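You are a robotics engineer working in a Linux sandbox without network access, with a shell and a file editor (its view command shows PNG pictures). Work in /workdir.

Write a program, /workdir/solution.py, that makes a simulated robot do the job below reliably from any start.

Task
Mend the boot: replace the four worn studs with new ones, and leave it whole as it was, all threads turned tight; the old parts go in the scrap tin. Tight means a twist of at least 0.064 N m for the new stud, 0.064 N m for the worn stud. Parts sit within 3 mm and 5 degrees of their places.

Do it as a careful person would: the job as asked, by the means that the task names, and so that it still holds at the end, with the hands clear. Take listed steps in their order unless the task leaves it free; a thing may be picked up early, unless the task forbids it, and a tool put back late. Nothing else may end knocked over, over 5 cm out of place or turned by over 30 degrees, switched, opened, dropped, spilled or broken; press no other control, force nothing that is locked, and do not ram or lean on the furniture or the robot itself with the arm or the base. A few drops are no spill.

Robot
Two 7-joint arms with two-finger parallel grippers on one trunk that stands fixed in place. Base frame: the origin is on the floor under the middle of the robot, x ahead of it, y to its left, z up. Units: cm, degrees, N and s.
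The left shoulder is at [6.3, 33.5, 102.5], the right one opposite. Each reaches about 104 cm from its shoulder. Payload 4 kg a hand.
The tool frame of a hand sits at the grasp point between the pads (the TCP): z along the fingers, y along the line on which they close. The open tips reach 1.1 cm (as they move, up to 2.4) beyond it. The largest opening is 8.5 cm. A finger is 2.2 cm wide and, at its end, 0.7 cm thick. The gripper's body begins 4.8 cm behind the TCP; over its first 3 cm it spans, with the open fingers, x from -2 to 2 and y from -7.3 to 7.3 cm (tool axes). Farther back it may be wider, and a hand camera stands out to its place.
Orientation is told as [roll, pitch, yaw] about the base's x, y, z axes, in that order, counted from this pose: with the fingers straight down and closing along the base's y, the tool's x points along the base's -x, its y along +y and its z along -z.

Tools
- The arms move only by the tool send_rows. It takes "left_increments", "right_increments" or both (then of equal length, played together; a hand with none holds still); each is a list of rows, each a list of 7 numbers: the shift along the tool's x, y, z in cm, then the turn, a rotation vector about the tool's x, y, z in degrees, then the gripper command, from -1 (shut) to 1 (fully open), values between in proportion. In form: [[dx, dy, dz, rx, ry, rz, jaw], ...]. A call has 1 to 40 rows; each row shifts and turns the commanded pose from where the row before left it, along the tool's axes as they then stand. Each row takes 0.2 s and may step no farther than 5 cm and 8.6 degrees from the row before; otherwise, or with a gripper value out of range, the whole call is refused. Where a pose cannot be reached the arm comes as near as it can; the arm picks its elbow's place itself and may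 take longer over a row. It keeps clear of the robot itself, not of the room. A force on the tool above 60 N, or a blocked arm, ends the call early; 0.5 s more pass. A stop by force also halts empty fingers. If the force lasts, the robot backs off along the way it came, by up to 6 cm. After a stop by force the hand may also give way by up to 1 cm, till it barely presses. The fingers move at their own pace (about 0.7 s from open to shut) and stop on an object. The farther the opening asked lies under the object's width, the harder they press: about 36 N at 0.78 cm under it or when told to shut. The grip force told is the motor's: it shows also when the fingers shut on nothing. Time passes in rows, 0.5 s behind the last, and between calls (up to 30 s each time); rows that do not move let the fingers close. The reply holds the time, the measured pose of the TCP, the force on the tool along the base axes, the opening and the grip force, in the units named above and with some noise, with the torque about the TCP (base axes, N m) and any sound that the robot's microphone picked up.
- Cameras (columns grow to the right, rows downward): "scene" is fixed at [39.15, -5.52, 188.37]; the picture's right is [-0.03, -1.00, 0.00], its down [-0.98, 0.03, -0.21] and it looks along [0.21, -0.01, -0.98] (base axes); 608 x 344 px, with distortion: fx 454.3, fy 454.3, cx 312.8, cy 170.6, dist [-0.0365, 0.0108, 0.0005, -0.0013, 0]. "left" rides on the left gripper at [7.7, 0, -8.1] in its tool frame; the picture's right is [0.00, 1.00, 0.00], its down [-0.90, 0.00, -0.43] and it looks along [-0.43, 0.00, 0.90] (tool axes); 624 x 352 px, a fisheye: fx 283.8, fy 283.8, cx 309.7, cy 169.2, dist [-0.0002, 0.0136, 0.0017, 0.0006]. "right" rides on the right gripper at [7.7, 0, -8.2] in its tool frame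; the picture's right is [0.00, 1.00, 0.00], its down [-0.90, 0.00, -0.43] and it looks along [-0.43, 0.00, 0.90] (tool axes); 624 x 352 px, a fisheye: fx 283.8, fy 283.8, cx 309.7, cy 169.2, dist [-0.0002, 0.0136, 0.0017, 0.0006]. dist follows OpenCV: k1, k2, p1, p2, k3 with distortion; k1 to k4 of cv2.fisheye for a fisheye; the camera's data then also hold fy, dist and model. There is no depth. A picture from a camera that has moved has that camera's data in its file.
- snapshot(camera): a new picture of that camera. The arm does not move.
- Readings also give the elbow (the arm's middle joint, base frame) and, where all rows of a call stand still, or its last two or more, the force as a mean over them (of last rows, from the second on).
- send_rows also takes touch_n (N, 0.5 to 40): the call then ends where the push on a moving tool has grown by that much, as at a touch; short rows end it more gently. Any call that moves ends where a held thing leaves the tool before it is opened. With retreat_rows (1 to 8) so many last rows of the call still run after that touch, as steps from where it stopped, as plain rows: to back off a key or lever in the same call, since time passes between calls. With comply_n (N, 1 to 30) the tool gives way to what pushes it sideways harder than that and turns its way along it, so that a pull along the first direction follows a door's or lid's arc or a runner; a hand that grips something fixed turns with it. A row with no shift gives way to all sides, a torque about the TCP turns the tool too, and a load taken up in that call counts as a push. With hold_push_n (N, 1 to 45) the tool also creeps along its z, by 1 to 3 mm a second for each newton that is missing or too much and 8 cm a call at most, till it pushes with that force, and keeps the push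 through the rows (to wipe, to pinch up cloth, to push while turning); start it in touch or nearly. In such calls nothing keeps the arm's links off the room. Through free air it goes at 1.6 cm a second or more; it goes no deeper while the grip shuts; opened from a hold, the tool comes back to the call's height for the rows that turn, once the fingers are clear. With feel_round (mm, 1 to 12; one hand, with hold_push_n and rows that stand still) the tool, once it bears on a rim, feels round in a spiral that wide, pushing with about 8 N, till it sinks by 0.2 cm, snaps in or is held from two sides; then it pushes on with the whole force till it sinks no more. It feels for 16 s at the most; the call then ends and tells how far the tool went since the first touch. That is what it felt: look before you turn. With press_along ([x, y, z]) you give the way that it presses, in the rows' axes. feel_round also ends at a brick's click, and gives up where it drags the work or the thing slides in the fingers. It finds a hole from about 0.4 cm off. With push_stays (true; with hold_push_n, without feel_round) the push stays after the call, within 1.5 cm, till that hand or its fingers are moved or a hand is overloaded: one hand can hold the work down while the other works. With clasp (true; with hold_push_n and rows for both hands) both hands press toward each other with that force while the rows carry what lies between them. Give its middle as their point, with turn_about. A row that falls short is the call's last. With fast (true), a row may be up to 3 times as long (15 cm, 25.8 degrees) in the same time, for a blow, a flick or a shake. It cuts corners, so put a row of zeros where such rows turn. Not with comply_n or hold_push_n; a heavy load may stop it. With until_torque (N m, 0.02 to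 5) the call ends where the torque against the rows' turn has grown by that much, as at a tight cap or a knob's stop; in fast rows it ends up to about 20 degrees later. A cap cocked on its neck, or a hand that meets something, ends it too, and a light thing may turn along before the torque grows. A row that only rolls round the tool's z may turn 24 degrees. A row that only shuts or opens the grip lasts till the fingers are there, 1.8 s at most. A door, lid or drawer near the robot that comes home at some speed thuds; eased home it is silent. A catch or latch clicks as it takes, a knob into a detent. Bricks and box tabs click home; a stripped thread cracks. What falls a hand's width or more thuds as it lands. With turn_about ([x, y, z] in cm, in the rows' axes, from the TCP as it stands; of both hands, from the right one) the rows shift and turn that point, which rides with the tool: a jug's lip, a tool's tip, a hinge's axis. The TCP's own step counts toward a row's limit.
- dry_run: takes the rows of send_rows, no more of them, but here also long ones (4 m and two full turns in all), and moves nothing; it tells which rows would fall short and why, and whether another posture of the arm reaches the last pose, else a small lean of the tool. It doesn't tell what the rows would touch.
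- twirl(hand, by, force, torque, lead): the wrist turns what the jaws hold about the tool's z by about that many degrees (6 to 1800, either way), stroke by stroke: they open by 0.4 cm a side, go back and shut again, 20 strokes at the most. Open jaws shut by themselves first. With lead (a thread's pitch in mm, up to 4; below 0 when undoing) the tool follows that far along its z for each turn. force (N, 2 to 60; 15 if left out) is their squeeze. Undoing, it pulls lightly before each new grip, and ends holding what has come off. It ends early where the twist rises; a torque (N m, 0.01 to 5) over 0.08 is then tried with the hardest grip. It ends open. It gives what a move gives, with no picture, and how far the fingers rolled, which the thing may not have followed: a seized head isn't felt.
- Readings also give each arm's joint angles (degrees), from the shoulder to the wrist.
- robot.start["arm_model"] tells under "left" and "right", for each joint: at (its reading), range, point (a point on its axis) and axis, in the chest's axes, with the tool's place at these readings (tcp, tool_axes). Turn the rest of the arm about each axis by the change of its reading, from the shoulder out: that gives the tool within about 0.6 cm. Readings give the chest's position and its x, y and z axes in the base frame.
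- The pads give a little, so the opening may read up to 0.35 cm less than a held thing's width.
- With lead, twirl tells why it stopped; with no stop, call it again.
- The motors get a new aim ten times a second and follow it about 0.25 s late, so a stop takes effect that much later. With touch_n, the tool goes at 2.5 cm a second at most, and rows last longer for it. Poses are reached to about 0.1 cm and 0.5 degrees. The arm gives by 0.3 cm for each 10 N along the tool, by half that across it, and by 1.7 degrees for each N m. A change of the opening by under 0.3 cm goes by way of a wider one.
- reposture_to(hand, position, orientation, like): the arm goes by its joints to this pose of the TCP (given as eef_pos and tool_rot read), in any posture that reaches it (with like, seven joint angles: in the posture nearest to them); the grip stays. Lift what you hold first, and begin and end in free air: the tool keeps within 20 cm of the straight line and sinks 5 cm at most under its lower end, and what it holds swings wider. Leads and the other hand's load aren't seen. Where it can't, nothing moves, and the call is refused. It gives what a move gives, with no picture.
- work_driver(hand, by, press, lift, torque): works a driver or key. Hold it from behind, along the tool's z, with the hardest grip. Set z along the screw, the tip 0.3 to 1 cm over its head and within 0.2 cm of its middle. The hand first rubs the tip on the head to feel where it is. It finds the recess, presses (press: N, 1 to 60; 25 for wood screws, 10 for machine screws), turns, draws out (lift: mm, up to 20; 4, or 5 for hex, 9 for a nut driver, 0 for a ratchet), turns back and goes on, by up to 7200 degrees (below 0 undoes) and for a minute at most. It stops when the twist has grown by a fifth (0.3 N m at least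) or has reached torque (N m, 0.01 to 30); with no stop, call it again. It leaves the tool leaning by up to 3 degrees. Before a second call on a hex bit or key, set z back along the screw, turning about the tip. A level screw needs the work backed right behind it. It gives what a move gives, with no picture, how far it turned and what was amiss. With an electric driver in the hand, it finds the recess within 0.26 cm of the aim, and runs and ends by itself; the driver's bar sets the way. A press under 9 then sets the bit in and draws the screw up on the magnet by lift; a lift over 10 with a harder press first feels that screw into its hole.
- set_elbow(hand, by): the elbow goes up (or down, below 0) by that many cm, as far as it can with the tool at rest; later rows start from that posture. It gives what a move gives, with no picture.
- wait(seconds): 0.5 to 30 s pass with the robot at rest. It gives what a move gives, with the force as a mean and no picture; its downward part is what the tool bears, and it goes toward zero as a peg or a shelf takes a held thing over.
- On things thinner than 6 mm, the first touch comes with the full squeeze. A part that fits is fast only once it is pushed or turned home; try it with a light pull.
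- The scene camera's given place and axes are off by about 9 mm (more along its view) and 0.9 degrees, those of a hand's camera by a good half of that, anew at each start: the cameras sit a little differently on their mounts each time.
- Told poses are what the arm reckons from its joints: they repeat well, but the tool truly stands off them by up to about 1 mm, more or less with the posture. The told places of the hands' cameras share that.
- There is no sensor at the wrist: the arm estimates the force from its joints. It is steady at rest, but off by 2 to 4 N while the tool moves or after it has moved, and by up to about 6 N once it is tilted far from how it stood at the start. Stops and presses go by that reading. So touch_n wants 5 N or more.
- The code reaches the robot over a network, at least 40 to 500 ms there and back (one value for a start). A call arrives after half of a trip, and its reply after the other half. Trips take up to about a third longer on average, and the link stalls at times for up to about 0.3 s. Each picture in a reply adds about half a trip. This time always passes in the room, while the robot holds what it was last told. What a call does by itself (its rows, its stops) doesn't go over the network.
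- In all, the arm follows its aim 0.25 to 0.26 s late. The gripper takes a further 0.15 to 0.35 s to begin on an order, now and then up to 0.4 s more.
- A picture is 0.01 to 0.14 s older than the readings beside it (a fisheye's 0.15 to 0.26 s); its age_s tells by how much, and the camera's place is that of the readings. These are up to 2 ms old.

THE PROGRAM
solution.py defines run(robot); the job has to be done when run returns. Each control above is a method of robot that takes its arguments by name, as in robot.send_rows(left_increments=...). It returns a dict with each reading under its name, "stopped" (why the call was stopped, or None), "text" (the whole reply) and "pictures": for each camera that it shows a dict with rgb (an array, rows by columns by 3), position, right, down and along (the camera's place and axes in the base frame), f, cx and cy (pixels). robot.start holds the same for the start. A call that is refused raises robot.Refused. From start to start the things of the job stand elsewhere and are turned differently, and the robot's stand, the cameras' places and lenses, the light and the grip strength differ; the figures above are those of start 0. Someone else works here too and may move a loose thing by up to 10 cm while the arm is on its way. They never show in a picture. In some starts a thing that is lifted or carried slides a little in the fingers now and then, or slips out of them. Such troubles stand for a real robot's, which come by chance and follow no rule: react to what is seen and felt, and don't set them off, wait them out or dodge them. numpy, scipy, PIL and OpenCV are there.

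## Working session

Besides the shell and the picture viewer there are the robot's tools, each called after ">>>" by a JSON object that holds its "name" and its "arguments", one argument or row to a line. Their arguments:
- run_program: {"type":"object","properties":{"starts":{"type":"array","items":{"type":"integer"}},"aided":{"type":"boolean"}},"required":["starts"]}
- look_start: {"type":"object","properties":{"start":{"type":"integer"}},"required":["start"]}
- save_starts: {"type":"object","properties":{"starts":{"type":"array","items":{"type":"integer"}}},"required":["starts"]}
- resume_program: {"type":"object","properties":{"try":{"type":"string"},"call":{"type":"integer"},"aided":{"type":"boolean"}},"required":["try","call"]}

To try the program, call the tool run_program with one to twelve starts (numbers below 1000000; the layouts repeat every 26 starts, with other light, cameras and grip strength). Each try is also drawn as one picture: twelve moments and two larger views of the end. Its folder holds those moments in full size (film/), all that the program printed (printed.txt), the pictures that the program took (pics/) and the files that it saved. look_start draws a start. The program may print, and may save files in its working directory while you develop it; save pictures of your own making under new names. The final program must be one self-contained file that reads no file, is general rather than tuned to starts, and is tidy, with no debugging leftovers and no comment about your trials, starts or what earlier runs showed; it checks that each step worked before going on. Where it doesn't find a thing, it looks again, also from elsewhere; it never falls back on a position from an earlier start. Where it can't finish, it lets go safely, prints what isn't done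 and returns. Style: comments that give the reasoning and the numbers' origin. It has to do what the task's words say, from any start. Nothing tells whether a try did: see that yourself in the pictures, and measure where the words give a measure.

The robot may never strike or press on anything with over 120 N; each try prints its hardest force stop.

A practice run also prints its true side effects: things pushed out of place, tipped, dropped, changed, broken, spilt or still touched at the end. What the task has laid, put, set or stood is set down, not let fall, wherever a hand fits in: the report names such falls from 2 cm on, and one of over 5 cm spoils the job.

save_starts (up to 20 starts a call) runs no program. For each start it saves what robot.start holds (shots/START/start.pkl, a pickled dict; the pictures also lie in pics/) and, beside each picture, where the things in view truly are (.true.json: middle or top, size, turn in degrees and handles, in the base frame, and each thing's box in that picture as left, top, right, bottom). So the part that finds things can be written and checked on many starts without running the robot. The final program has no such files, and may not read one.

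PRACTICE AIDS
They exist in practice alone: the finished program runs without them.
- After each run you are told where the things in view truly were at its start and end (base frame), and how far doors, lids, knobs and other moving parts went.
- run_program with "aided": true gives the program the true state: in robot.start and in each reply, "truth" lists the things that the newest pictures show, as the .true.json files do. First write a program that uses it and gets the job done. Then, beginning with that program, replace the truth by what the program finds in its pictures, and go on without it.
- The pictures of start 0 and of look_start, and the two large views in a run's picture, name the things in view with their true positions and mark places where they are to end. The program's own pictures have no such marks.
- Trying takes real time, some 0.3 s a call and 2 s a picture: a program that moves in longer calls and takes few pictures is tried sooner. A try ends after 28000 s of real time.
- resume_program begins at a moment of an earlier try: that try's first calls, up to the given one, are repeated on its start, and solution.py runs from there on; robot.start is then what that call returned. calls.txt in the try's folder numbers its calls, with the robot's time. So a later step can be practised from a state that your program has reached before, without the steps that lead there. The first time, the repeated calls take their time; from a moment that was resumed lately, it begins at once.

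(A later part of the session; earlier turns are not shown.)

```bash
cd /workdir && cat dev/p5_bench.py
```

```text
# ---------------------------------------------------------------- the bench and what the hand must keep clear of

# Measured on the kit (cm). The boot's own axes start between the four seats, at their height:
# u points to the toe, v to the side where the leaflet stands.
SEAT_LEVEL = 90.7                   # a first guess only; the pictures correct it
JACK = 15.7                         # the seats' height over the bench
SEATS = np.array([[-2.8, -2.7, 0], [-2.8, 2.9, 0], [2.8, -2.6, 0], [2.8, 2.4, 0]])      # middle pair, toe pair
# The boot as a row of posts: u, radius, and how far it hangs down under the seats.
BOOT = [(6.3, 4.2, 4.6), (3, 4.9, 5.5), (0, 5.1, 6.5), (-3, 5.1, 8), (-5.5, 4.9, 10), (-8, 4.6, 15.7),
        (-10, 4.4, 15.7), (-12, 4.2, 15.7), (-14.3, 4.2, 15.7), (-16.6, 4.1, 15.7)]
TIN, TIN_RIM, TIN_FLOOR = 12.0, 2.8, 0.4
BLOCK, BLOCK_TOP = 10.4, 1.8
JACK_FOOT = 1.2                     # the thickness of the plate on which the jack stands
BOSS = 0.3                          # the seats stand this far proud of the sole
BLOB = 1.4                          # the height at which a loose stud shows most
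FAINT = 0.9                         # studs stand out by 1.5 to 3, stains and glare by less than this
TRAVEL = 5.0                        # fingertips this far over the seats carry a stud clear of those on the heel


class Solid:
    """A box with rounded corners that may lean along its own y; without length and width it is a round post."""

    def __init__(self, middle, low, high, radius=0.0, half=(0.0, 0.0), yaw=0.0, slope=0.0):
        self.middle, self.low, self.high = np.array(middle, float), low, high
        self.radius, self.half, self.yaw, self.axes = radius, np.array(half), yaw, turn(UP, yaw)
        self.drift = slope * self.axes[:, 1]

    def beside(self, points):
        upright = points - self.middle - self.drift * (points[..., 2:] - self.low)
        q = np.abs(upright @ self.axes[:, :2]) - self.half
        return np.linalg.norm(np.maximum(q, 0), axis=-1) + np.minimum(q.max(-1), 0) - self.radius

    def gap(self, points):
        beside, over = self.beside(points), np.maximum(self.low - points[..., 2], points[..., 2] - self.high)
        return np.hypot(np.maximum(beside, 0), np.maximum(over, 0)) + np.minimum(np.maximum(beside, over), 0)

    def shadow(self, eye, level):
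        """Points whose hull is what the solid hides of that level from an eye above it."""
        rim = flat(self.middle) + (np.sign(RING) * [*self.half, 0] + RING * self.radius) @ self.axes.T
        rays = np.vstack([rim + z * UP + (z - self.low) * self.drift for z in (self.low, min(self.high, eye[2] - 2))]) - eye
        return eye + rays * (level - eye[2]) / rays[:, 2:]


def boot_axes(seats):
    """Put four seats in the order of SEATS. Returns them, the boot's axes and the worst miss (cm)."""
    fits = []
    for order in itertools.permutations(seats):
        seen = np.array(order) - np.mean(seats, axis=0)
        axes = turn(UP, np.degrees(np.arctan2(np.cross(SEATS, seen)[:, 2].sum(), (SEATS * seen).sum())))
        fits.append((np.array(order), axes, np.linalg.norm(SEATS @ axes.T - seen, axis=1).max()))
    return min(fits, key=lambda fit: fit[2])


class Bench:
    """What stands where. The boot's place at the start is the origin of it all."""

    CELL = 0.15

    def __init__(self, seats):
        self.seats, self.axes, _ = boot_axes(seats)
        self.origin, self.yaw = self.seats.mean(0), bearing(self.axes[:, 0])
        self.level = self.origin[2] - JACK
        top = self.origin[2]
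        # The model is good to some 0.3 cm and the boot has that much play on its jack: both are added.
        self.boot = [Solid(self.at(u, 0), top - hangs - 0.3, top + 0.3, radius + 0.5) for u, radius, hangs in BOOT]
        self.heel_studs = Solid(self.at(-15.9, 0), top, top + 2.3, 1.2, (0, 2), self.yaw)
        self.state = ["worn"] * 4       # of each seat: worn, empty, loose or tight
        self.jack = Solid(self.at(-6.9, 0), self.level, self.level + JACK_FOOT, 1.5, (12.1, 5.6), self.yaw)
        self.tin = self.block = self.leaflet = None
        self.things = []
        # The bench top from its left and front edges on, as far as a stud may have got.
        u, v = np.meshgrid(np.arange(-42, 48, self.CELL), np.arange(-17.4, 25, self.CELL))
        self.ground = self.at(0, 0) + u[..., None] * self.axes[:, 0] + v[..., None] * self.axes[:, 1]

    def at(self, u, v, height=0.0):
        return self.origin + self.axes @ [u, v, height - JACK]

    def uv(self, point):
        return ((point - self.origin) @ self.axes)[:2]

    def fitted(self):
        """The studs on the boot."""
        return [self.heel_studs] + [Solid(seat, seat[2], seat[2] + (1.6 if state == "worn" else 2.3), 1.2)
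                                    for seat, state in zip(self.seats, self.state) if state != "empty"]

    def levels_at(self, place):
        """The levels on which a blob at that place may rest; near the edge of the jack's plate there are two."""
        level, beside = place[2] - BLOB, self.jack.beside(place)
        if level > self.level + 0.5 or beside > 0.8:
            return [level]
        return [level + JACK_FOOT] + [level] * bool(beside > -1.5)

    def map_of(self, view, height, behind=(), within=()):
        """The view laid on the ground plan at that height over the bench, and which cells it shows.

        Cells behind the first solids are left out and, if second ones are given, all that are not within those.
        """
        def covered_by(solids):
            cover = np.zeros(self.ground.shape[:2], np.uint8)
            for solid in solids:
                cells = (solid.shadow(view.place, self.level + height) - self.ground[0, 0]) @ self.axes[:, :2] / self.CELL
                cv2.fillConvexPoly(cover, cv2.convexHull(np.round(cells).astype(np.int32)), 1)
            return cover > 0

        rgb, shown = sample(view, self.ground + height * UP)
        shown &= ~covered_by(behind) & (covered_by(within) if within else True)
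        return rgb, cv2.erode(shown.astype(np.uint8), np.ones((5, 5))) > 0

    def patches(self, mask, least):
        """The places (x, y) of the cells of each patch of at least so many square cm, the largest first."""
        _, labels, stats, _ = cv2.connectedComponentsWithStats(mask.astype(np.uint8))
        large = [i for i in np.argsort(-stats[:, 4]) if i and stats[i, 4] * self.CELL ** 2 > least]
        return [self.ground[labels == i][:, :2].astype(np.float32) for i in large]

    def square_in(self, views, colour, side, height):
        """The square thing of this colour and size that the views show, or None."""
        maps = [(view, colour(rgb), shown) for view in views for rgb, shown in [self.map_of(view, height, self.boot)]]
        outlines = [cv2.minAreaRect(cells) for _, coloured, shown in maps
                    for cells in self.patches(coloured & shown, 0.4 * side ** 2)]
        outlines = [(np.abs(np.array(sides) - side).max(), *middle, yaw) for middle, sides, yaw in outlines]
        if not outlines or min(outlines)[0] > 0.35 * side:
            return None

        def square(x, margin=0.0):
            return Solid([x[0], x[1], self.level], self.level, self.level + height, margin, [side / 2] * 2, x[2])

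        # Its top must show the colour and rays that miss it must not; its walls may be in shade and count for neither.
        guess, top = np.array(min(outlines)[1:]), self.ground + height * UP
        near = square(guess).beside(top) < 3
        near[::2] = False
        plain, rays = np.vstack([top[near & shown & ~coloured] for _, coloured, shown in maps]), []
        for view, coloured, shown in maps:
            cells = top[near & shown & coloured]
            rays.append([cells + (cells - view.place) * down / (view.place[2] - self.level - height)
                         for down in (0, height / 2, height)])
        rays = np.concatenate(rays, axis=1)

        def misfit(x):
            wrong_by = np.append(-square(x).beside(plain), square(x).beside(rays).min(0))
            return np.clip(0.5 + wrong_by / 0.4, 0, 1).sum()

        simplex = guess + np.vstack([np.zeros(3), np.diag([0.7, 0.7, 3])])
        fit = minimize(misfit, guess, method="Nelder-Mead", options={"initial_simplex": simplex, "xatol": 0.05, "fatol": 2})
        return square(fit.x, margin=0.2)

    def leaflet_in(self, views):
        """The leaflet, from the long front edge of the white patch behind the boot, or None."""
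        maps = [self.map_of(view, 0.5, self.boot) for view in views]
        # Paper is some four times as bright as the bench; glare comes near that, but not in most views at once.
        white = sum(shown & (rgb.min(-1) > 2.1 * np.median(rgb[shown])) for rgb, shown in maps if shown.any())
        behind = (self.ground - self.origin) @ self.axes[:, 1] > 8
        paper = ((white > 0.6 * sum(shown for _, shown in maps)) & behind).astype(np.uint8)
        for cells in self.patches(cv2.morphologyEx(paper, cv2.MORPH_CLOSE, np.ones((7, 7))), 15):
            hull = np.pad(cv2.convexHull(cells)[:, 0], ((0, 0), (0, 1)))
            start, edge = max(zip(hull, np.roll(hull, -1, axis=0) - hull), key=lambda e: e[1] @ self.axes[:, 0])
            if edge @ self.axes[:, 0] > 8:
                along, back = unit(edge), np.cross(UP, unit(edge))
                corner = start + along * ((hull - start) @ along)[(hull - start) @ back < 1.5].min()
                # It is 38 cm wide and 27 high and leans back by 0.4 cm for each cm.
                return Solid(corner + 20 * along + 7 * back, self.level, self.level + 27.5, 0.5, (20, 7), bearing(edge), 0.4)
        return None

    def small_things(self, views, behind):
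        """Blobs of a stud's size that stand out from plain bench all round: (strength, warmth, place)."""
        points = self.ground + BLOB * UP
        radius = np.hypot(*np.mgrid[-20:21, -20:21]) * self.CELL
        disc, ring = (radius < 0.9).astype(np.float32), ((radius > 1.9) & (radius < 2.9)).astype(np.float32)
        sums = np.zeros((5,) + points.shape[:2])
        for view in views:
            rgb, shown = self.map_of(view, BLOB, behind)
            tone = (16 * np.sqrt(rgb)).astype(np.uint8)
            odd = np.abs(tone.astype(np.float32) - cv2.medianBlur(tone, 31)).mean(-1) / 16
            # A near view has more pixels to a stud, and less of it hidden.
            weight = (30 / np.linalg.norm(points - view.place, axis=-1)) ** 4
            layers = (odd, disc), (np.ones_like(odd), disc), (odd, ring), (np.ones_like(odd), ring), (odd * warmth(rgb), disc)
            sums += [weight * cv2.filter2D(layer * shown, -1, shape / shape.sum()) for layer, shape in layers]
        strength = sums[0] / (sums[1] + 0.05) - 1.5 * sums[2] / (sums[3] + 0.01)
        peaks = (strength == ndimage.maximum_filter(strength, 15)) & (strength > 0.3)
        return list(zip(strength[peaks], sums[4][peaks] / sums[0][peaks], points[peaks]))

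    def things_on(self, views, faces, colour, behind):
        """Patches of a stud's size on these level faces which in most views are not of their colour, or much darker."""
        level, odd, seen = faces[0].high + BLOB, 0, 0
        for view in views:
            rgb, shown = self.map_of(view, level - self.level, behind, faces)
            bright = rgb.sum(-1)
            plain = colour(rgb) & (bright > 0.6 * np.median(bright[shown] if shown.any() else bright))
            odd, seen = odd + (shown & ~plain), seen + shown
        return [(2 * FAINT, 0.0, np.append(cells.mean(0), level)) for cells in self.patches(odd > 0.55 * seen, 1.0)]

    def survey(self, views):
        """Find the tin, the block and all loose studs afresh."""
        self.tin = self.square_in(views, is_green, TIN, TIN_RIM) or self.tin
        self.block = self.square_in(views, is_wood, BLOCK, BLOCK_TOP) or self.block
        self.leaflet = self.leaflet or self.leaflet_in(views)
        boot = self.boot + self.fitted()
        self.things = self.small_things(views, boot + list(filter(None, (self.tin, self.block, self.leaflet))))
        # A stud that has slipped out of the fingers may also lie on the sole or on the block.
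        sole = self.origin[2] - BOSS
        faces = [Solid(post.middle, sole, sole, post.radius - 1.1) for post in self.boot]
        self.things += self.things_on(views, faces, is_blue, self.fitted() + [Solid(p, p[2], p[2], 0.5) for p in self.seats])
        if self.block:
            face = Solid(self.block.middle, self.block.high, self.block.high, 0.0, self.block.half, self.block.yaw)
            self.things += self.things_on(views, [face], is_wood, boot)

    def worn_stud(self, views, place, level):
        """The loose worn stud near this place; its doubt is how far (cm) the views disagree.

        It is as high as it is wide, so however it lies the middle of its brown patch is all that is needed.
        """
        middles = []
        for view in views:
            rgb, shown = self.map_of(view, level + 0.8 - self.level)
            near = shown & (np.linalg.norm((self.ground - place)[..., :2], axis=-1) < 2.4)
            brown, bright = is_brown(rgb) & near, rgb.sum(-1)
            if brown.sum() > 0.6 * near.sum():
                # The block's wood is brown too, but lighter.
                brown &= bright < 0.7 * np.median(bright[near])
            middles += [cells.mean(0) for cells in self.patches(brown, 1.3)[:1]]
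        if not middles:
            raise Trouble("no worn stud is there")
        return Stud(middles[-1], level, doubt=np.linalg.norm(middles[-1] - middles[0]) / 2, worn=True)

    def forget(self, place):
        self.things = [thing for thing in self.things if np.linalg.norm(flat(thing[2] - place)) > 1.5]

    def obstacles(self, but=None):
        """All that stands on the bench, but for that stud and what it rests on. Of the tin only the walls count."""
        solids = list(filter(None, (*self.boot, *self.fitted(), self.jack, self.block, self.leaflet)))
        for k in range(4 if self.tin else 0):
            yaw = self.tin.yaw + 90 * k
            solids.append(Solid(self.tin.middle + heading(yaw) * (TIN / 2 - 0.2), self.tin.low, self.tin.high,
                                0.4, (0, TIN / 2), yaw))
        # A stud that lies reaches 1.3 cm from its middle, one that stands is 2.6 cm high.
        solids += [Solid(place, place[2] - BLOB, place[2] - BLOB + 2.7, 1.2) for strength, _, place in self.things
                   if strength > FAINT and (but is None or np.linalg.norm(flat(place - but.middle)) > 1.5)]
        return [solid for solid in solids if but is None or solid.high > but.level + 0.8]


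def hand_points():
    """Points all over the hand when it is open to take a stud: in tool axes, from between the fingertips."""
    # Boxes as ranges of x, of y and of the distance back from the tips, measured in pictures of the hand.
    pad = LOOSE / 2, LOOSE / 2 + FINGER
    boxes = [((-PAD, PAD), pad, (0, 3.7)), ((-PAD, PAD), (-pad[1], -pad[0]), (0, 3.7)),
             ((-1.4, 1.4), (-4.5, 4.5), (3.7, 6)), ((-2, 2), (-5.8, 5.8), (6, 7.2)), ((-2, 2), (-6.7, 6.7), (7.2, 11)),
             ((-5.7, -3.3), (-2, 2), (10.4, 14)), ((4, 10.6), (-1.6, 1.6), (10.3, 13.5)), ((4, 8.7), (-4.6, 4.6), (16, 22))]
    points = []
    for box in boxes:
        step = 0.6 if box[2][0] == 0 else 1.3
        points += itertools.product(*(np.linspace(a, b, int(np.ceil((b - a) / step)) + 1) for a, b in box))
    for back in np.arange(12, 38, 2.0):
        points += list(RING[::2] * (4.0 if back < 15 else 5.2) + back * UP)
    return np.array(points) * [1, 1, -1]


HAND = hand_points()


def clearance(poses, solids):
    """The least gap between the hand, in any of these poses, and the solids; gaps over 2 cm count as 2."""
    points = np.vstack([tip + HAND @ axes.T for tip, axes in poses])
    return min(solid.gap(points[points[:, 2] < solid.high + 2]).min(initial=2.0) for solid in solids)


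def forearm_clearance(arm, tip, axes, solids):
    """The same for the forearm, 11 cm thick, at its lowest: on the line from the wrist to the shoulder."""
    wrist = tip - arm.hand_length * axes[:, 2]
    points = wrist + np.outer(np.arange(0, 30, 3), unit(arm.shoulder - wrist))
    return min(solid.gap(points).min() for solid in solids) - 5.5
```

```bash
cd /workdir && cat dev/p6_plan.py
```

```text
# ---------------------------------------------------------------- planning

LEAN = 39           # leaned farther, the pads' corners meet the bench before they are well round a collar
DEPTH = 0.3         # the tips go this far past the collar's middle and so cover nearly all of it
LEAD = 0.08 / 360   # the thread's pitch is 0.8 mm: cm for each degree
THREAD = 2070       # degrees from the thread's start to its seat


class Strokes:
    """Turning a stud about its upright axis, from -1 to 1 of half a stroke; that way undoes it.

    A seat at the end of the arm's reach is worked with the wrist leaned toward the shoulder and
    swung round the stud like a crank. The pads lean in their own plane, so they still lie flat on it.
    """

    def __init__(self, arm, seat, lean, half):
        self.arm, self.yaw, self.lean, self.half, self.whole = arm, arm.facing(seat), lean, half, 2 * half
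        self.corner = PAD * np.sin(np.radians(lean))    # how much lower than its middle a pad then ends

    def pose(self, middle, share):
        axes = tool_axes(self.yaw + share * self.half, self.lean)
        return middle + DEPTH * axes[:, 2], axes

    def sweep(self, middle, start, end, rise=0.0):
        # A row may turn 24 degrees if it only rolls, else 8.6.
        count = int(np.ceil(abs(end - start) * self.half / (8.4 if self.lean else 23.0)))
        poses = [self.pose(middle + t * rise * UP, start + t * (end - start)) for t in np.linspace(0, 1, count + 1)]
        stopped = self.arm.send(self.arm.line(*poses[0]) + poses[1:], rest=1)
        if stopped or abs(wrap(yaw_of(self.arm.axes) - self.yaw - end * self.half)) > 15:
            self.arm.take_aim()
            raise Trouble(f"the wrist did not get round ({stopped or 'out of reach'})")


def strokes_at(arm, seat):
    """The least leaned strokes with which that arm can work this seat, or None."""
    # Beyond 120 degrees either way the last joint nears its stop and the tool wanders.
    for lean, half in ((0, 120), (6, 70), (9, 65), (12, 55)):
        strokes = Strokes(arm, seat, lean, half)
        if all(arm.reaches(*strokes.pose(seat + COLLAR * UP, share)) for share in (-1, 0, 1)):
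            return strokes
    return None


def way_through(arm, bench, poses):
    """A way in steps of 1.5 cm through these poses, the first of which is at travelling height."""
    tip, axes = poses[0]
    # The hand travels upright, and well in front of the leaflet's top.
    top = tip - bench.axes[:, 1] * max(0, bench.uv(tip)[1] - 9)
    start = top, arm.leaned_to_reach(top, tool_axes(yaw_of(axes)))
    return [start] + arm.through(poses, 1.5, start)


def plain_ways(arm, bench, tip, axes):
    """Ways from travelling height to that pose: straight down, along the fingers, or in from the side."""
    rise = bench.origin[2] + TRAVEL - tip[2]
    aside = 8 * unit(flat(tip - bench.at(np.clip(bench.uv(tip)[0], -16, 6), 0)))
    for shifts in ([rise * UP], [rise * axes[:, 2] / axes[2, 2]], [rise * UP + aside, 3 * UP + aside, 3 * UP]):
        yield way_through(arm, bench, [(tip + shift, axes) for shift in (*shifts, 0)])


def winding_way(arm, bench, solids, tip, axes):
    """A way into a tight corner, found from its end upward: each step is the one that leaves most room."""
    def roomiest(steps):
        steps = [(at, arm.leaned_to_reach(at, turned)) for at, turned in steps]
        return max(steps, key=lambda pose: round(min(clearance([pose], solids), 1.0), 2) - 9 * (not arm.reaches(*pose)))

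    poses = [(tip, axes)]
    while tip[2] < bench.origin[2] + TRAVEL - 0.5:
        # Round the stud the fingers can only move in the plane of the pads.
        low = len(poses) < 4
        shifts = [k * flat(axes[:, 0]) for k in (0, -0.5, 0.5, -1, 1)] if low else [0 * UP, *RING[::4]]
        turns = [np.eye(3)] + [turn(axis, 3) for axis in (*RING[::9], UP, -UP) if not low]
        tip = roomiest((tip + 0.8 * UP + shift, axes) for shift in shifts)[0]
        tip, axes = roomiest((tip, spin @ axes) for spin in turns)
        poses.append((tip, axes))
    return way_through(arm, bench, poses[::-1])


def best_way(arm, bench, solids, options, least_gap=-0.25):
    """Of options (cost, poses, note), the one that is best with its clearance counted in: (way, note), or None.

    The way leads to the option's first pose; any others are poses that the hand will need there next.
    An option is only looked into further while, by all that is known of it so far, it is the best one.
    """
    def room(poses):
        return clearance(poses, solids) if all(arm.reaches(*pose) for pose in poses) else -np.inf

    order, windings = itertools.count(), 12
    queue = sorted((cost, next(order), "pose", np.inf, (cost, poses, note)) for cost, poses, note in options)
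    while queue:
        _, _, stage, there, (cost, poses, note) = heapq.heappop(queue)
        if stage == "done":
            return poses, note
        found = []
        if stage == "pose":
            gap = room(poses)
            if gap >= least_gap:
                found.append((0.0, "plain", min(gap, forearm_clearance(arm, *poses[0], solids)), poses))
        elif stage == "plain":
            found.append((1.0, "winding", there, poses))
            for way in plain_ways(arm, bench, *poses[0]):
                gap = min(there, room(way))
                # A way that is about as wide as its end is taken at once.
                found.append((-0.1, "done", gap, way))
                if gap > there - 0.1:
                    break
        elif windings:
            windings -= 1
            way = winding_way(arm, bench, solids, *poses[0])
            found.append((0.9, "done", min(there, room(way)), way))
        for extra, stage, gap, poses in found:
            if gap >= least_gap:
                heapq.heappush(queue, (cost + extra + tightness(gap), next(order), stage, gap, (cost, poses, note)))
    return None


def tightness(gap):
    """The cost of a narrow gap. The solids hold a margin of about 0.3 cm, so one just under 0 is a last resort."""
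    return max(0.0, 1.0 - gap) + 20 * max(0.0, 0.15 - gap)


class Hold:
    """How a stud is held: its tilt against the fingers, how far their tips are past its middle, the tilt at
    which it can be set down again, the hand's sideways lean, and whether it is fit for use as it is."""

    def __init__(self, tilt, depth, rest=UPRIGHT, sideways=0.0, ready=False):
        self.tilt, self.depth, self.rest, self.sideways, self.ready = tilt, depth, rest, sideways, ready


@functools.cache
def deepest(tilt, lean, sideways):
    """How far the tips can pass the middle of a stud at rest before a pad's corner is 0.7 mm from the bench."""
    x, y, z = np.abs(tool_axes(0, lean, sideways)[2])
    return (rest_height(tilt) - PAD * x - (LOOSE / 2 + FINGER) * y - 0.07) / z


def grasps(arm, stud, wanted, skews, sideways_leans):
    """The options for taking a stud; to go straight on to the boot it must stand and be held at a wanted lean.

    A stud that lies is stood up in steps: taken with the hand leaned one way, set down with it leaned
    the other. One that can only be taken askew, or leaned very far, is first moved as it is.
    """
    if stud.tilt in (UPRIGHT, HEADSTAND):
        turns = [(arm.facing(stud.middle, roll), stud.tilt, 0, abs(roll) / 300) for roll in range(-150, 151, 10)]
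    else:
        turns = [(stud.toward + flip + skew, sign * stud.tilt, skew, 0) for flip, sign in ((0, 1), (180, -1)) for skew in skews]
    # Beyond -42 degrees the camera comes down on the bench, beyond 54 the gripper's body.
    for lean, sideways in itertools.product(range(-42, 55, 3), sideways_leans):
        for yaw, tilt, skew, cost in turns:
            rests = [sign * rest for rest in (UPRIGHT, SLANTED, LYING) for sign in (1, -1)
                     if rest < abs(tilt) and abs(sign * rest - tilt + lean) <= LEAN and not (skew or sideways)]
            hold = Hold(tilt - lean, DEPTH, (rests + [tilt])[0], sideways)
            if stud.worn:
                hold.ready, hold.depth = bool(wanted), min(0.8, deepest(tilt, lean, sideways))
                cost += (abs(lean) + abs(sideways)) / 20
            elif tilt == UPRIGHT and lean in wanted and not sideways:
                hold.ready = True
            else:
                hold.depth = min(0.45, deepest(tilt, lean, sideways), deepest(hold.rest, hold.rest - hold.tilt, sideways))
                cost += 3 + abs(hold.rest) / 20 + max(abs(lean), abs(hold.rest - hold.tilt)) / 20
                cost += abs(skew) / 25 + abs(sideways) / 8
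            if hold.depth > 0.08:
                axes = tool_axes(yaw, lean, sideways)
                yield cost, [(stud.middle + hold.depth * axes[:, 2], axes)], hold


def plan_pick(arm, bench, stud, wanted):
    """How to take this stud: (way, hold), or None. If there is room, the pads are to lie flat on its collar."""
    solids = bench.obstacles(but=stud)
    return (best_way(arm, bench, solids, grasps(arm, stud, wanted, [0], [0]), least_gap=0.2)
            or best_way(arm, bench, solids, grasps(arm, stud, wanted, (0, -12, 12, -25, 25), range(-16, 17, 4))))


def plan_rest(arm, taker, bench, hold, place):
    """Where on the open bench this arm can set down a stud from that place so that the taker gets at it well.

    Returns (way, the stud as it will rest), or None.
    """
    solids, options = bench.obstacles(), []
    spots = np.array([bench.at(u, v) for u in range(-21, 45, 3) for v in range(-12, 10, 3)])
    room = np.min([solid.gap(spots + UP) for solid in solids], axis=0)
    for (spot, free), roll in itertools.product(zip(spots, room), (-110, -80, -40, 0, 40, 80, 110)):
        far = np.linalg.norm(flat(spot - taker.shoulder))
        # A stud that topples rolls round in a circle of some 3 cm. Across the taker's arm, leaning takes no reach.
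        if free > 3 and 30 < far < taker.reach - 4:
            yaw = arm.facing(spot, roll)
            stud = Stud(spot, arm.seats[0, 2] - JACK, yaw + 180 * (hold.rest < 0), abs(hold.rest))
            axes = tool_axes(yaw, hold.rest - hold.tilt, hold.sideways)
            poses = [(stud.middle + hold.depth * axes[:, 2], axes)]
            if arm is taker:
                # It will be taken again at the lean that stands it up farthest.
                axes = tool_axes(yaw, np.clip(hold.rest, 3 - LEAN, LEAN - 3))
                poses.append((stud.middle + 0.2 * axes[:, 2], axes))
            cost = np.linalg.norm(flat(spot - place)) / 40 + max(0, 7 - free) / 2 + abs(bench.uv(spot)[1] + 3) / 15
            options.append((cost + max(0, far - taker.reach + 10) / 3 + 0.5 * (abs(roll) < 80), poses, stud))
    return best_way(arm, bench, solids, options)


def plan_scrap(arm, bench, taken):
    """A way to the tin's floor, away from the places already taken there: (way, that place), or None."""
    options = []
    for x, y in itertools.product((-2.5, 0, 2.5), repeat=2):
        spot = bench.tin.middle + bench.tin.axes @ [x, y, TIN_FLOOR]
        crowded = max(0.0, 2.5 - np.linalg.norm(flat(spot)[:2] - taken, axis=1).min(initial=9.0))
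        for roll, lean in itertools.product((0, -25, 25, -50, 50, -90, 90), range(0, LEAN, 6)):
            # The stem ends 0.8 cm beyond the tips; it is let go 0.5 cm over the floor.
            pose = spot + 1.3 * UP, tool_axes(arm.facing(spot, roll), lean)
            options.append((2 * crowded + lean / 12 + abs(roll) / 100, [pose], spot))
    return best_way(arm, bench, bench.obstacles(), options)
```

```bash
cd /workdir && sed -n 1,330p dev/p7_job.py
```

```text
# ---------------------------------------------------------------- the job

# Poses round the worn studs that pin a camera's mount down: roll, lean, and cm outward, across and up.
CALIBRATION = [(110, 0, -4, 3, 7), (60, 20, -3, 0, 5), (0, 0, -4, -3, 4),
               (0, 25, -3, 0, 4), (-60, 0, -5, 0, 8), (-110, -20, -4, 0, 5)]
# Lookouts round the boot from which the whole bench and the sole are seen: u, v and lean.
LOOKOUTS = [(4, -17, 0), (-16, -16, 0), (-28, -2, 10), (-12, 9, 12), (-4, -3, 0), (8, 9, 12), (28, 8, 12), (28, -10, 0)]
# Twice the 0.064 N m that counts as tight, since the wrist only estimates its twist.
TORQUE = 0.13
SEAT_NAMES = ["near middle", "far middle", "near toe", "far toe"]


class Job:

    def __init__(self, robot):
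        self.robot = robot
        # A picture that shows nothing of use can upset a fit; like any mishap that calls for another go.
        self.mishaps = Trouble, robot.Refused, ValueError, cv2.error
        self.arms = [Arm(robot, "right"), Arm(robot, "left")]
        self.arm = None         # the arm that is over the bench; the other one is parked
        self.way = []           # the poses by which it came down from travelling height
        self.load = None        # how it holds a loose stud, if it does
        self.bench = None
        self.clutter = []       # blobs that were on the bench from the start
        self.refuted = []       # places where a closer look found no stud to take
        self.astray = False     # whether a stud has got away
        self.undone = [0] * 4   # degrees by which each worn stud has been turned out
        self.driven = [0] * 4   # and each new one in
        self.scrapped = 0

    # -- getting about

    @staticmethod
    def parking(arm):
        """Beside the trunk, out of the other arm's way and well over the bench."""
        place = arm.shoulder + [26, -8 * arm.side, 8]
        return place, tool_axes(arm.facing(place, 110))

    def use(self, arm):
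        if self.arm not in (None, arm):
            self.back_off()
            self.arm.go(*self.parking(self.arm))
        self.arm = arm

    def rise(self, height):
        """Back along the way by which the hand came down, till it is so high over its end."""
        higher = [pose for pose in self.way[::-1] if self.arm.tip[2] + 0.3 < pose[0][2] < self.way[-1][0][2] + height]
        if higher:
            self.arm.follow(higher)

    def back_off(self):
        """Up to travelling height: back along the hand's way or, from the boot, straight up."""
        tip, axes = self.arm.aim
        if self.way:
            self.rise(np.inf)
        elif self.bench and tip[2] < self.bench.origin[2] + TRAVEL - 1:
            self.arm.go(flat(tip) + (self.bench.origin[2] + TRAVEL) * UP, axes)
        self.way = []

    def come_down(self, way, height, opening=None):
        """Along that way till the hand is so high over its end; by a short cut if it is low already and that is clear."""
        arm = self.arm
        upper = [pose for pose in way if pose[0][2] >= way[-1][0][2] + height - 0.01] or way[:1]
        cut = arm.line(*upper[-1], 1.5) if self.way else []
        # A held stud hangs up to 1.5 cm beyond the tips.
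        swept = cut + [(tip - 1.5 * UP, axes) for tip, axes in cut if self.load]
        if len(cut) == 1 or cut and clearance(swept, self.bench.obstacles()) > 0.3 and all(arm.reaches(*pose) for pose in cut):
            upper = upper[-1:]
        else:
            self.back_off()
            arm.go(*way[0], opening)
        self.way = way
        arm.follow(upper, opening, rest=2)

    def creep_down(self, height):
        """On along the way, gently, till the hand is so high over its end."""
        lower = [pose for pose in self.way if self.way[-1][0][2] + height - 0.01 <= pose[0][2] < self.arm.tip[2] - 0.3]
        if lower:
            self.arm.follow(lower, gently=True)

    def look_from(self, tip, axes):
        self.arm.go(tip, axes, rest=2)
        return self.arm.look()

    def close(self):
        self.arm.grip(FIRM)
        self.check_held()

    def holding(self):
        # A stud reads 1.7 to 1.8 cm between the pads, or up to 2.1 if it is caught aslant.
        return self.arm.opening <= FIRM and self.arm.width > FIRM + 0.25

    def check_held(self):
        if not self.holding():
            raise Trouble("there is no stud between the fingers")

    def let_go(self):
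        self.arm.send([], LOOSE, rest=2)
        self.load = None

    # -- finding things

    def find_boot(self):
        """The four worn studs' seats, to within a centimetre or two."""
        views = [View(picture) for picture in self.robot.start["pictures"].values()]
        # The arms may start with their elbows anywhere; from here on they have them up.
        for arm in self.arms:
            arm.reposture(*self.parking(arm))
        self.arm = None
        views.append(View(self.robot.snapshot(camera="scene")["pictures"]["scene"]))
        soles = sorted((sole for view in views for sole in soles_in(view, SEAT_LEVEL)), key=lambda sole: sole[0])
        # If no picture shows it, search where a bench can be: ahead of the robot and to both sides.
        guesses = [place for _, place in soles if place[0] > 33][:3] + [55 * heading(a) + SEAT_LEVEL * UP for a in (0, 40, -40)]
        for guess in guesses:
            # The toe, and with it the work, lies to the right of the sole's middle.
            self.use(min(self.arms, key=lambda arm: np.linalg.norm(guess - [0, 10, 0] - arm.shoulder)))
            for roll in (60, -30, 10):
                view = self.look_from(guess + 15 * UP, tool_axes(self.arm.facing(guess, roll)))
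                for four in itertools.combinations(seats_in(view, SEAT_LEVEL, WORN), 4):
                    seats, _, miss = boot_axes(four)
                    if miss < 0.6:
                        return seats
                soles = [sole for sole in soles_in(view, SEAT_LEVEL) if sole[1][0] > 33]
                if not soles:
                    break
                guess = min(soles, key=lambda sole: sole[0])[1]
        raise Trouble("no boot with four worn studs was found")

    def calibrate(self, arm, seats):
        """Measure the seats and this arm's camera together: the sockets are only 0.5 cm wide."""
        self.use(arm)
        middle, views = seats.mean(0), []
        frame = turn(UP, bearing(middle - arm.shoulder))
        for poses in (CALIBRATION, [(-roll, lean, out, -across, up + 2) for roll, lean, out, across, up in CALIBRATION]):
            for roll, lean, *offset in poses:
                tip = middle + frame @ offset
                axes = arm.leaned_to_reach(tip, tool_axes(arm.facing(tip, roll), lean))
                if arm.reaches(tip, axes):
                    views.append(self.look_from(tip, axes))
            mount, fitted, miss = calibrate(views, seats)
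            log("cal", arm.hand, len(views), mount, miss, fitted)  #dbg
            if miss < 0.4 and len(views) >= 5:
                arm.mount, arm.seats = mount, boot_axes(fitted)[0]
                return

    def survey(self):
        self.back_off()
        bench, views = self.bench, []
        lookouts = LOOKOUTS if bench.uv(self.arm.tip)[0] < 15 else LOOKOUTS[::-1]
        for u, v, lean in lookouts:
            tip, axes = bench.at(u, v, JACK + TRAVEL + 1), tool_axes(bench.yaw - 90, lean)
            if self.arm.reaches(tip, self.arm.leaned_to_reach(tip, axes)):
                views.append(self.look_from(tip, axes))
        bench.survey(views)
        log("survey", len(views), *[f"{s:.1f}/{w:.2f}@{bench.uv(p)[0]:.0f},{bench.uv(p)[1]:.0f}" + "^" * int(p[2] > bench.level + 2) for s, w, p in sorted(bench.things, key=lambda t: -t[0]) if -21 < bench.uv(p)[0] < 44 and bench.uv(p)[1] < 17][:9], bool(bench.tin), bool(bench.block), bool(bench.leaflet))  #dbg

    def likeliest(self, worn):
        """The place of the blob that is most likely a loose stud of that kind."""
        def near(place, others):
            return sum(np.linalg.norm(place - other) < 1.5 for other in others)

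        ranked = []
        for strength, warm, place in self.bench.things:
            u, v = self.bench.uv(place)
            # Steel on the block or the sole takes on their colour, so there it tells nothing.
            raised = place[2] > self.bench.level + BLOB + 0.5
            # The new studs start on the bench round the jack and the block; farther off are polish tins and daubers.
            old = near(place, self.clutter) and (worn or raised or u < -21 or not -16 < v < 14.5)
            if raised or (warm > 0.09) == worn:
                # Only a stud that got away can be up there, and then it may be in the way.
                bonus = raised * (1 if self.astray else -1)
                ranked.append((min(strength, 2.5) + bonus - 3 * old - 1.5 * near(place, self.refuted), place))
        if not ranked:
            raise Trouble(f"no loose {'worn' if worn else 'new'} stud was found")
        return max(ranked, key=lambda thing: thing[0])[1]

    def strokes_for(self, index, place):
        """The strokes for this seat, by the arm that has to lean least there and at that place."""
        def cost(strokes):
            arm = strokes.arm
            lean = angle_between(arm.leaned_to_reach(place, FINGERS_DOWN)[:, 2], -UP)
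            return 2 * strokes.lean + lean + (0 if arm is self.arm else 8)

        able = [strokes_at(arm, arm.seats[index]) for arm in self.arms if arm.seats is not None]
        if not any(able):
            raise Trouble("neither arm can work this seat")
        return min(filter(None, able), key=cost)

    def over_seat(self, strokes, index, share):
        """Pictures from over a seat, one pose after another. The hand stands back, so that the camera looks past its load."""
        self.use(strokes.arm)
        self.back_off()
        home = self.arm.seats[index]
        axes = strokes.pose(home, share)[1]
        for back, side in ((1.5, 0), (3, 3), (3, -3)):
            yield self.look_from(home + (TRAVEL - 0.5) * UP - back * flat(axes[:, 0]) + side * axes[:, 1], axes)

    def find_seat(self, strokes, index, share, profile, raised=0.0):
        """Where the worn stud or the socket of that seat is now, or None: the boot has some play on its jack."""
        home = strokes.arm.seats[index]
        for view in self.over_seat(strokes, index, share):
            self.robot.view = view  #dbg
            for seat in seats_in(view, home[2] + raised, profile):
                if np.linalg.norm(flat(seat - home)) < 1.5:
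                    log("seat", index, seat - home, self.robot.boot())  #dbg
                    return seat - raised * UP
        return None

    # -- loose studs

    def plan_for(self, stud, taker, wanted):
        """How to take a stud: (arm, way, hold). If the arm that needs it cannot, the other one is to pass it on."""
        for arm in sorted(self.arms, key=lambda arm: arm is not taker):
            plan = arm.seats is not None and plan_pick(arm, self.bench, stud, wanted if arm is taker else ())
            if plan:
                return arm, *plan
        raise Trouble("no way to the stud is clear")

    def inspect(self, stud, levels, taker, wanted):
        """Come down over where a stud is thought to be, till its pose is known: (stud, way, hold)."""
        bench, place, views, agreed = self.bench, stud.middle, [], False
        for _ in range(6):
            arm, way, hold = self.plan_for(stud, taker, wanted)
            if arm is self.arm and agreed:
                return stud, way, hold
            if arm is not self.arm or not views:
                self.use(arm)
                views = [self.look_aslant(way)]
            self.come_down(way, 2.4, LOOSE)
            views = views[-2:] + [arm.look()]
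            # Each arm has its own small error in height.
            fits = [(bench.worn_stud if stud.worn else examine)(views, place, level + arm.seats[0, 2] - bench.origin[2])
                    for level in levels]
            seen = min(fits, key=lambda fit: fit.doubt)
            log("seen", seen.middle, seen.tilt, seen.toward, [round(float(f.doubt), 2) for f in fits], self.robot.near(seen.middle))  #dbg
            if seen.doubt > 0.6 or any(solid.gap(seen.middle) < 0 for solid in bench.fitted()):
                raise Trouble("no loose stud is there")
            stud, agreed = seen, seen.agrees_with(stud)
        raise Trouble("the pictures of the stud do not agree")

    def look_aslant(self, way):
        """A picture from part of the way down and off to one side, if there is room: it gives a second angle."""
        self.come_down(way, 6.5, LOOSE)
        arm, solids = self.arm, self.bench.obstacles()
        tip, axes = arm.aim
        for back, side in ((4, 4), (4, -4), (0, 5), (0, -5), (4, 0)):
            aside = tip - back * flat(axes[:, 0]) + side * flat(axes[:, 1])
            if arm.reaches(aside, axes) and clearance(arm.line(aside, axes, 1.5), solids) > 0.8:
                view = self.look_from(aside, axes)
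                arm.go(tip, axes)
                return view
        return arm.look()

    def pick(self, way, hold):
        self.come_down(way, 2.4, LOOSE)
        self.creep_down(0.3)
        for pose in way[-2:]:
            self.arm.settle(*pose, gently=True)
        self.close()
        self.load = hold
        self.rise(7.0)
        self.check_held()

    def set_down(self, way):
        arm, (tip, axes) = self.arm, way[-1]
        self.come_down(way, 4.5)
        self.check_held()
        self.creep_down(0.7)
        arm.settle(tip + 0.4 * UP, axes, gently=True)
        # 1 mm past where it should touch: the arm gives by that much for 3 N.
        arm.send([(tip + z * UP, axes) for z in (0.25, 0.1, 0.0, -0.1)], rest=2)
        self.let_go()
        self.rise(7.0)

    def put_aside(self):
        """Set the held stud down on the open bench."""
        plan = plan_rest(self.arm, self.arm, self.bench, self.load, self.arm.tip)
        if not plan:
            raise Trouble("there is no room to set the stud down")
        self.set_down(plan[0])

    def fetch(self, index=None):
        """Get a loose stud into the hand: a worn one, or a new one in line with the strokes for that seat.

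        Returns those strokes.
        """
        bench, worn, stud, strokes = self.bench, index is None, None, None
        taker, wanted = self.arm, (0,)
        for _ in range(16):
            try:
                if stud is None:
                    self.survey()
                    place = self.likeliest(worn)
                    levels = bench.levels_at(place)
                    stud = Stud(place, levels[0], worn=worn)
                    if not worn:
                        strokes = self.strokes_for(index, place)
                        taker, wanted = strokes.arm, (strokes.lean,)
                stud, way, hold = self.inspect(stud, levels, taker, wanted)
                log("pick", self.arm.hand, bench.uv(stud.middle), hold.tilt, hold.sideways, hold.depth, hold.rest, hold.ready, clearance(way, bench.obstacles(stud)))  #dbg
                bench.forget(stud.middle)
                rest = hold.ready or plan_rest(self.arm, taker, bench, hold, stud.middle)
                if not rest:
                    raise Trouble("there is no room to set the stud down")
                self.pick(way, hold)
                if hold.ready:
                    return strokes
                self.set_down(rest[0])
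                log("rested", bench.uv(rest[1].middle))  #dbg
                stud, levels = rest[1], [bench.level]
                stud.worn = worn
                bench.things.append((2 * FAINT, 0.0, flat(stud.middle) + (bench.level + BLOB) * UP))
            except self.mishaps as mishap:
                log("TROUBLE", repr(mishap)[:150], self.robot.where())  #dbg
                if stud and not self.load:
                    self.refuted.append(flat(stud.middle) + (stud.level + BLOB) * UP)
                stud = None
                self.recover()
        raise Trouble(f"no loose {'worn' if worn else 'new'} stud could be taken")

    # -- the worn studs

    def unscrew(self, index):
        """Turn a worn stud out and lift it off."""
        bench = self.bench
        strokes = self.strokes_for(index, bench.tin.middle + 2 * UP)
        arm, home = strokes.arm, strokes.arm.seats[index]
        arm.grip(LOOSE)
```

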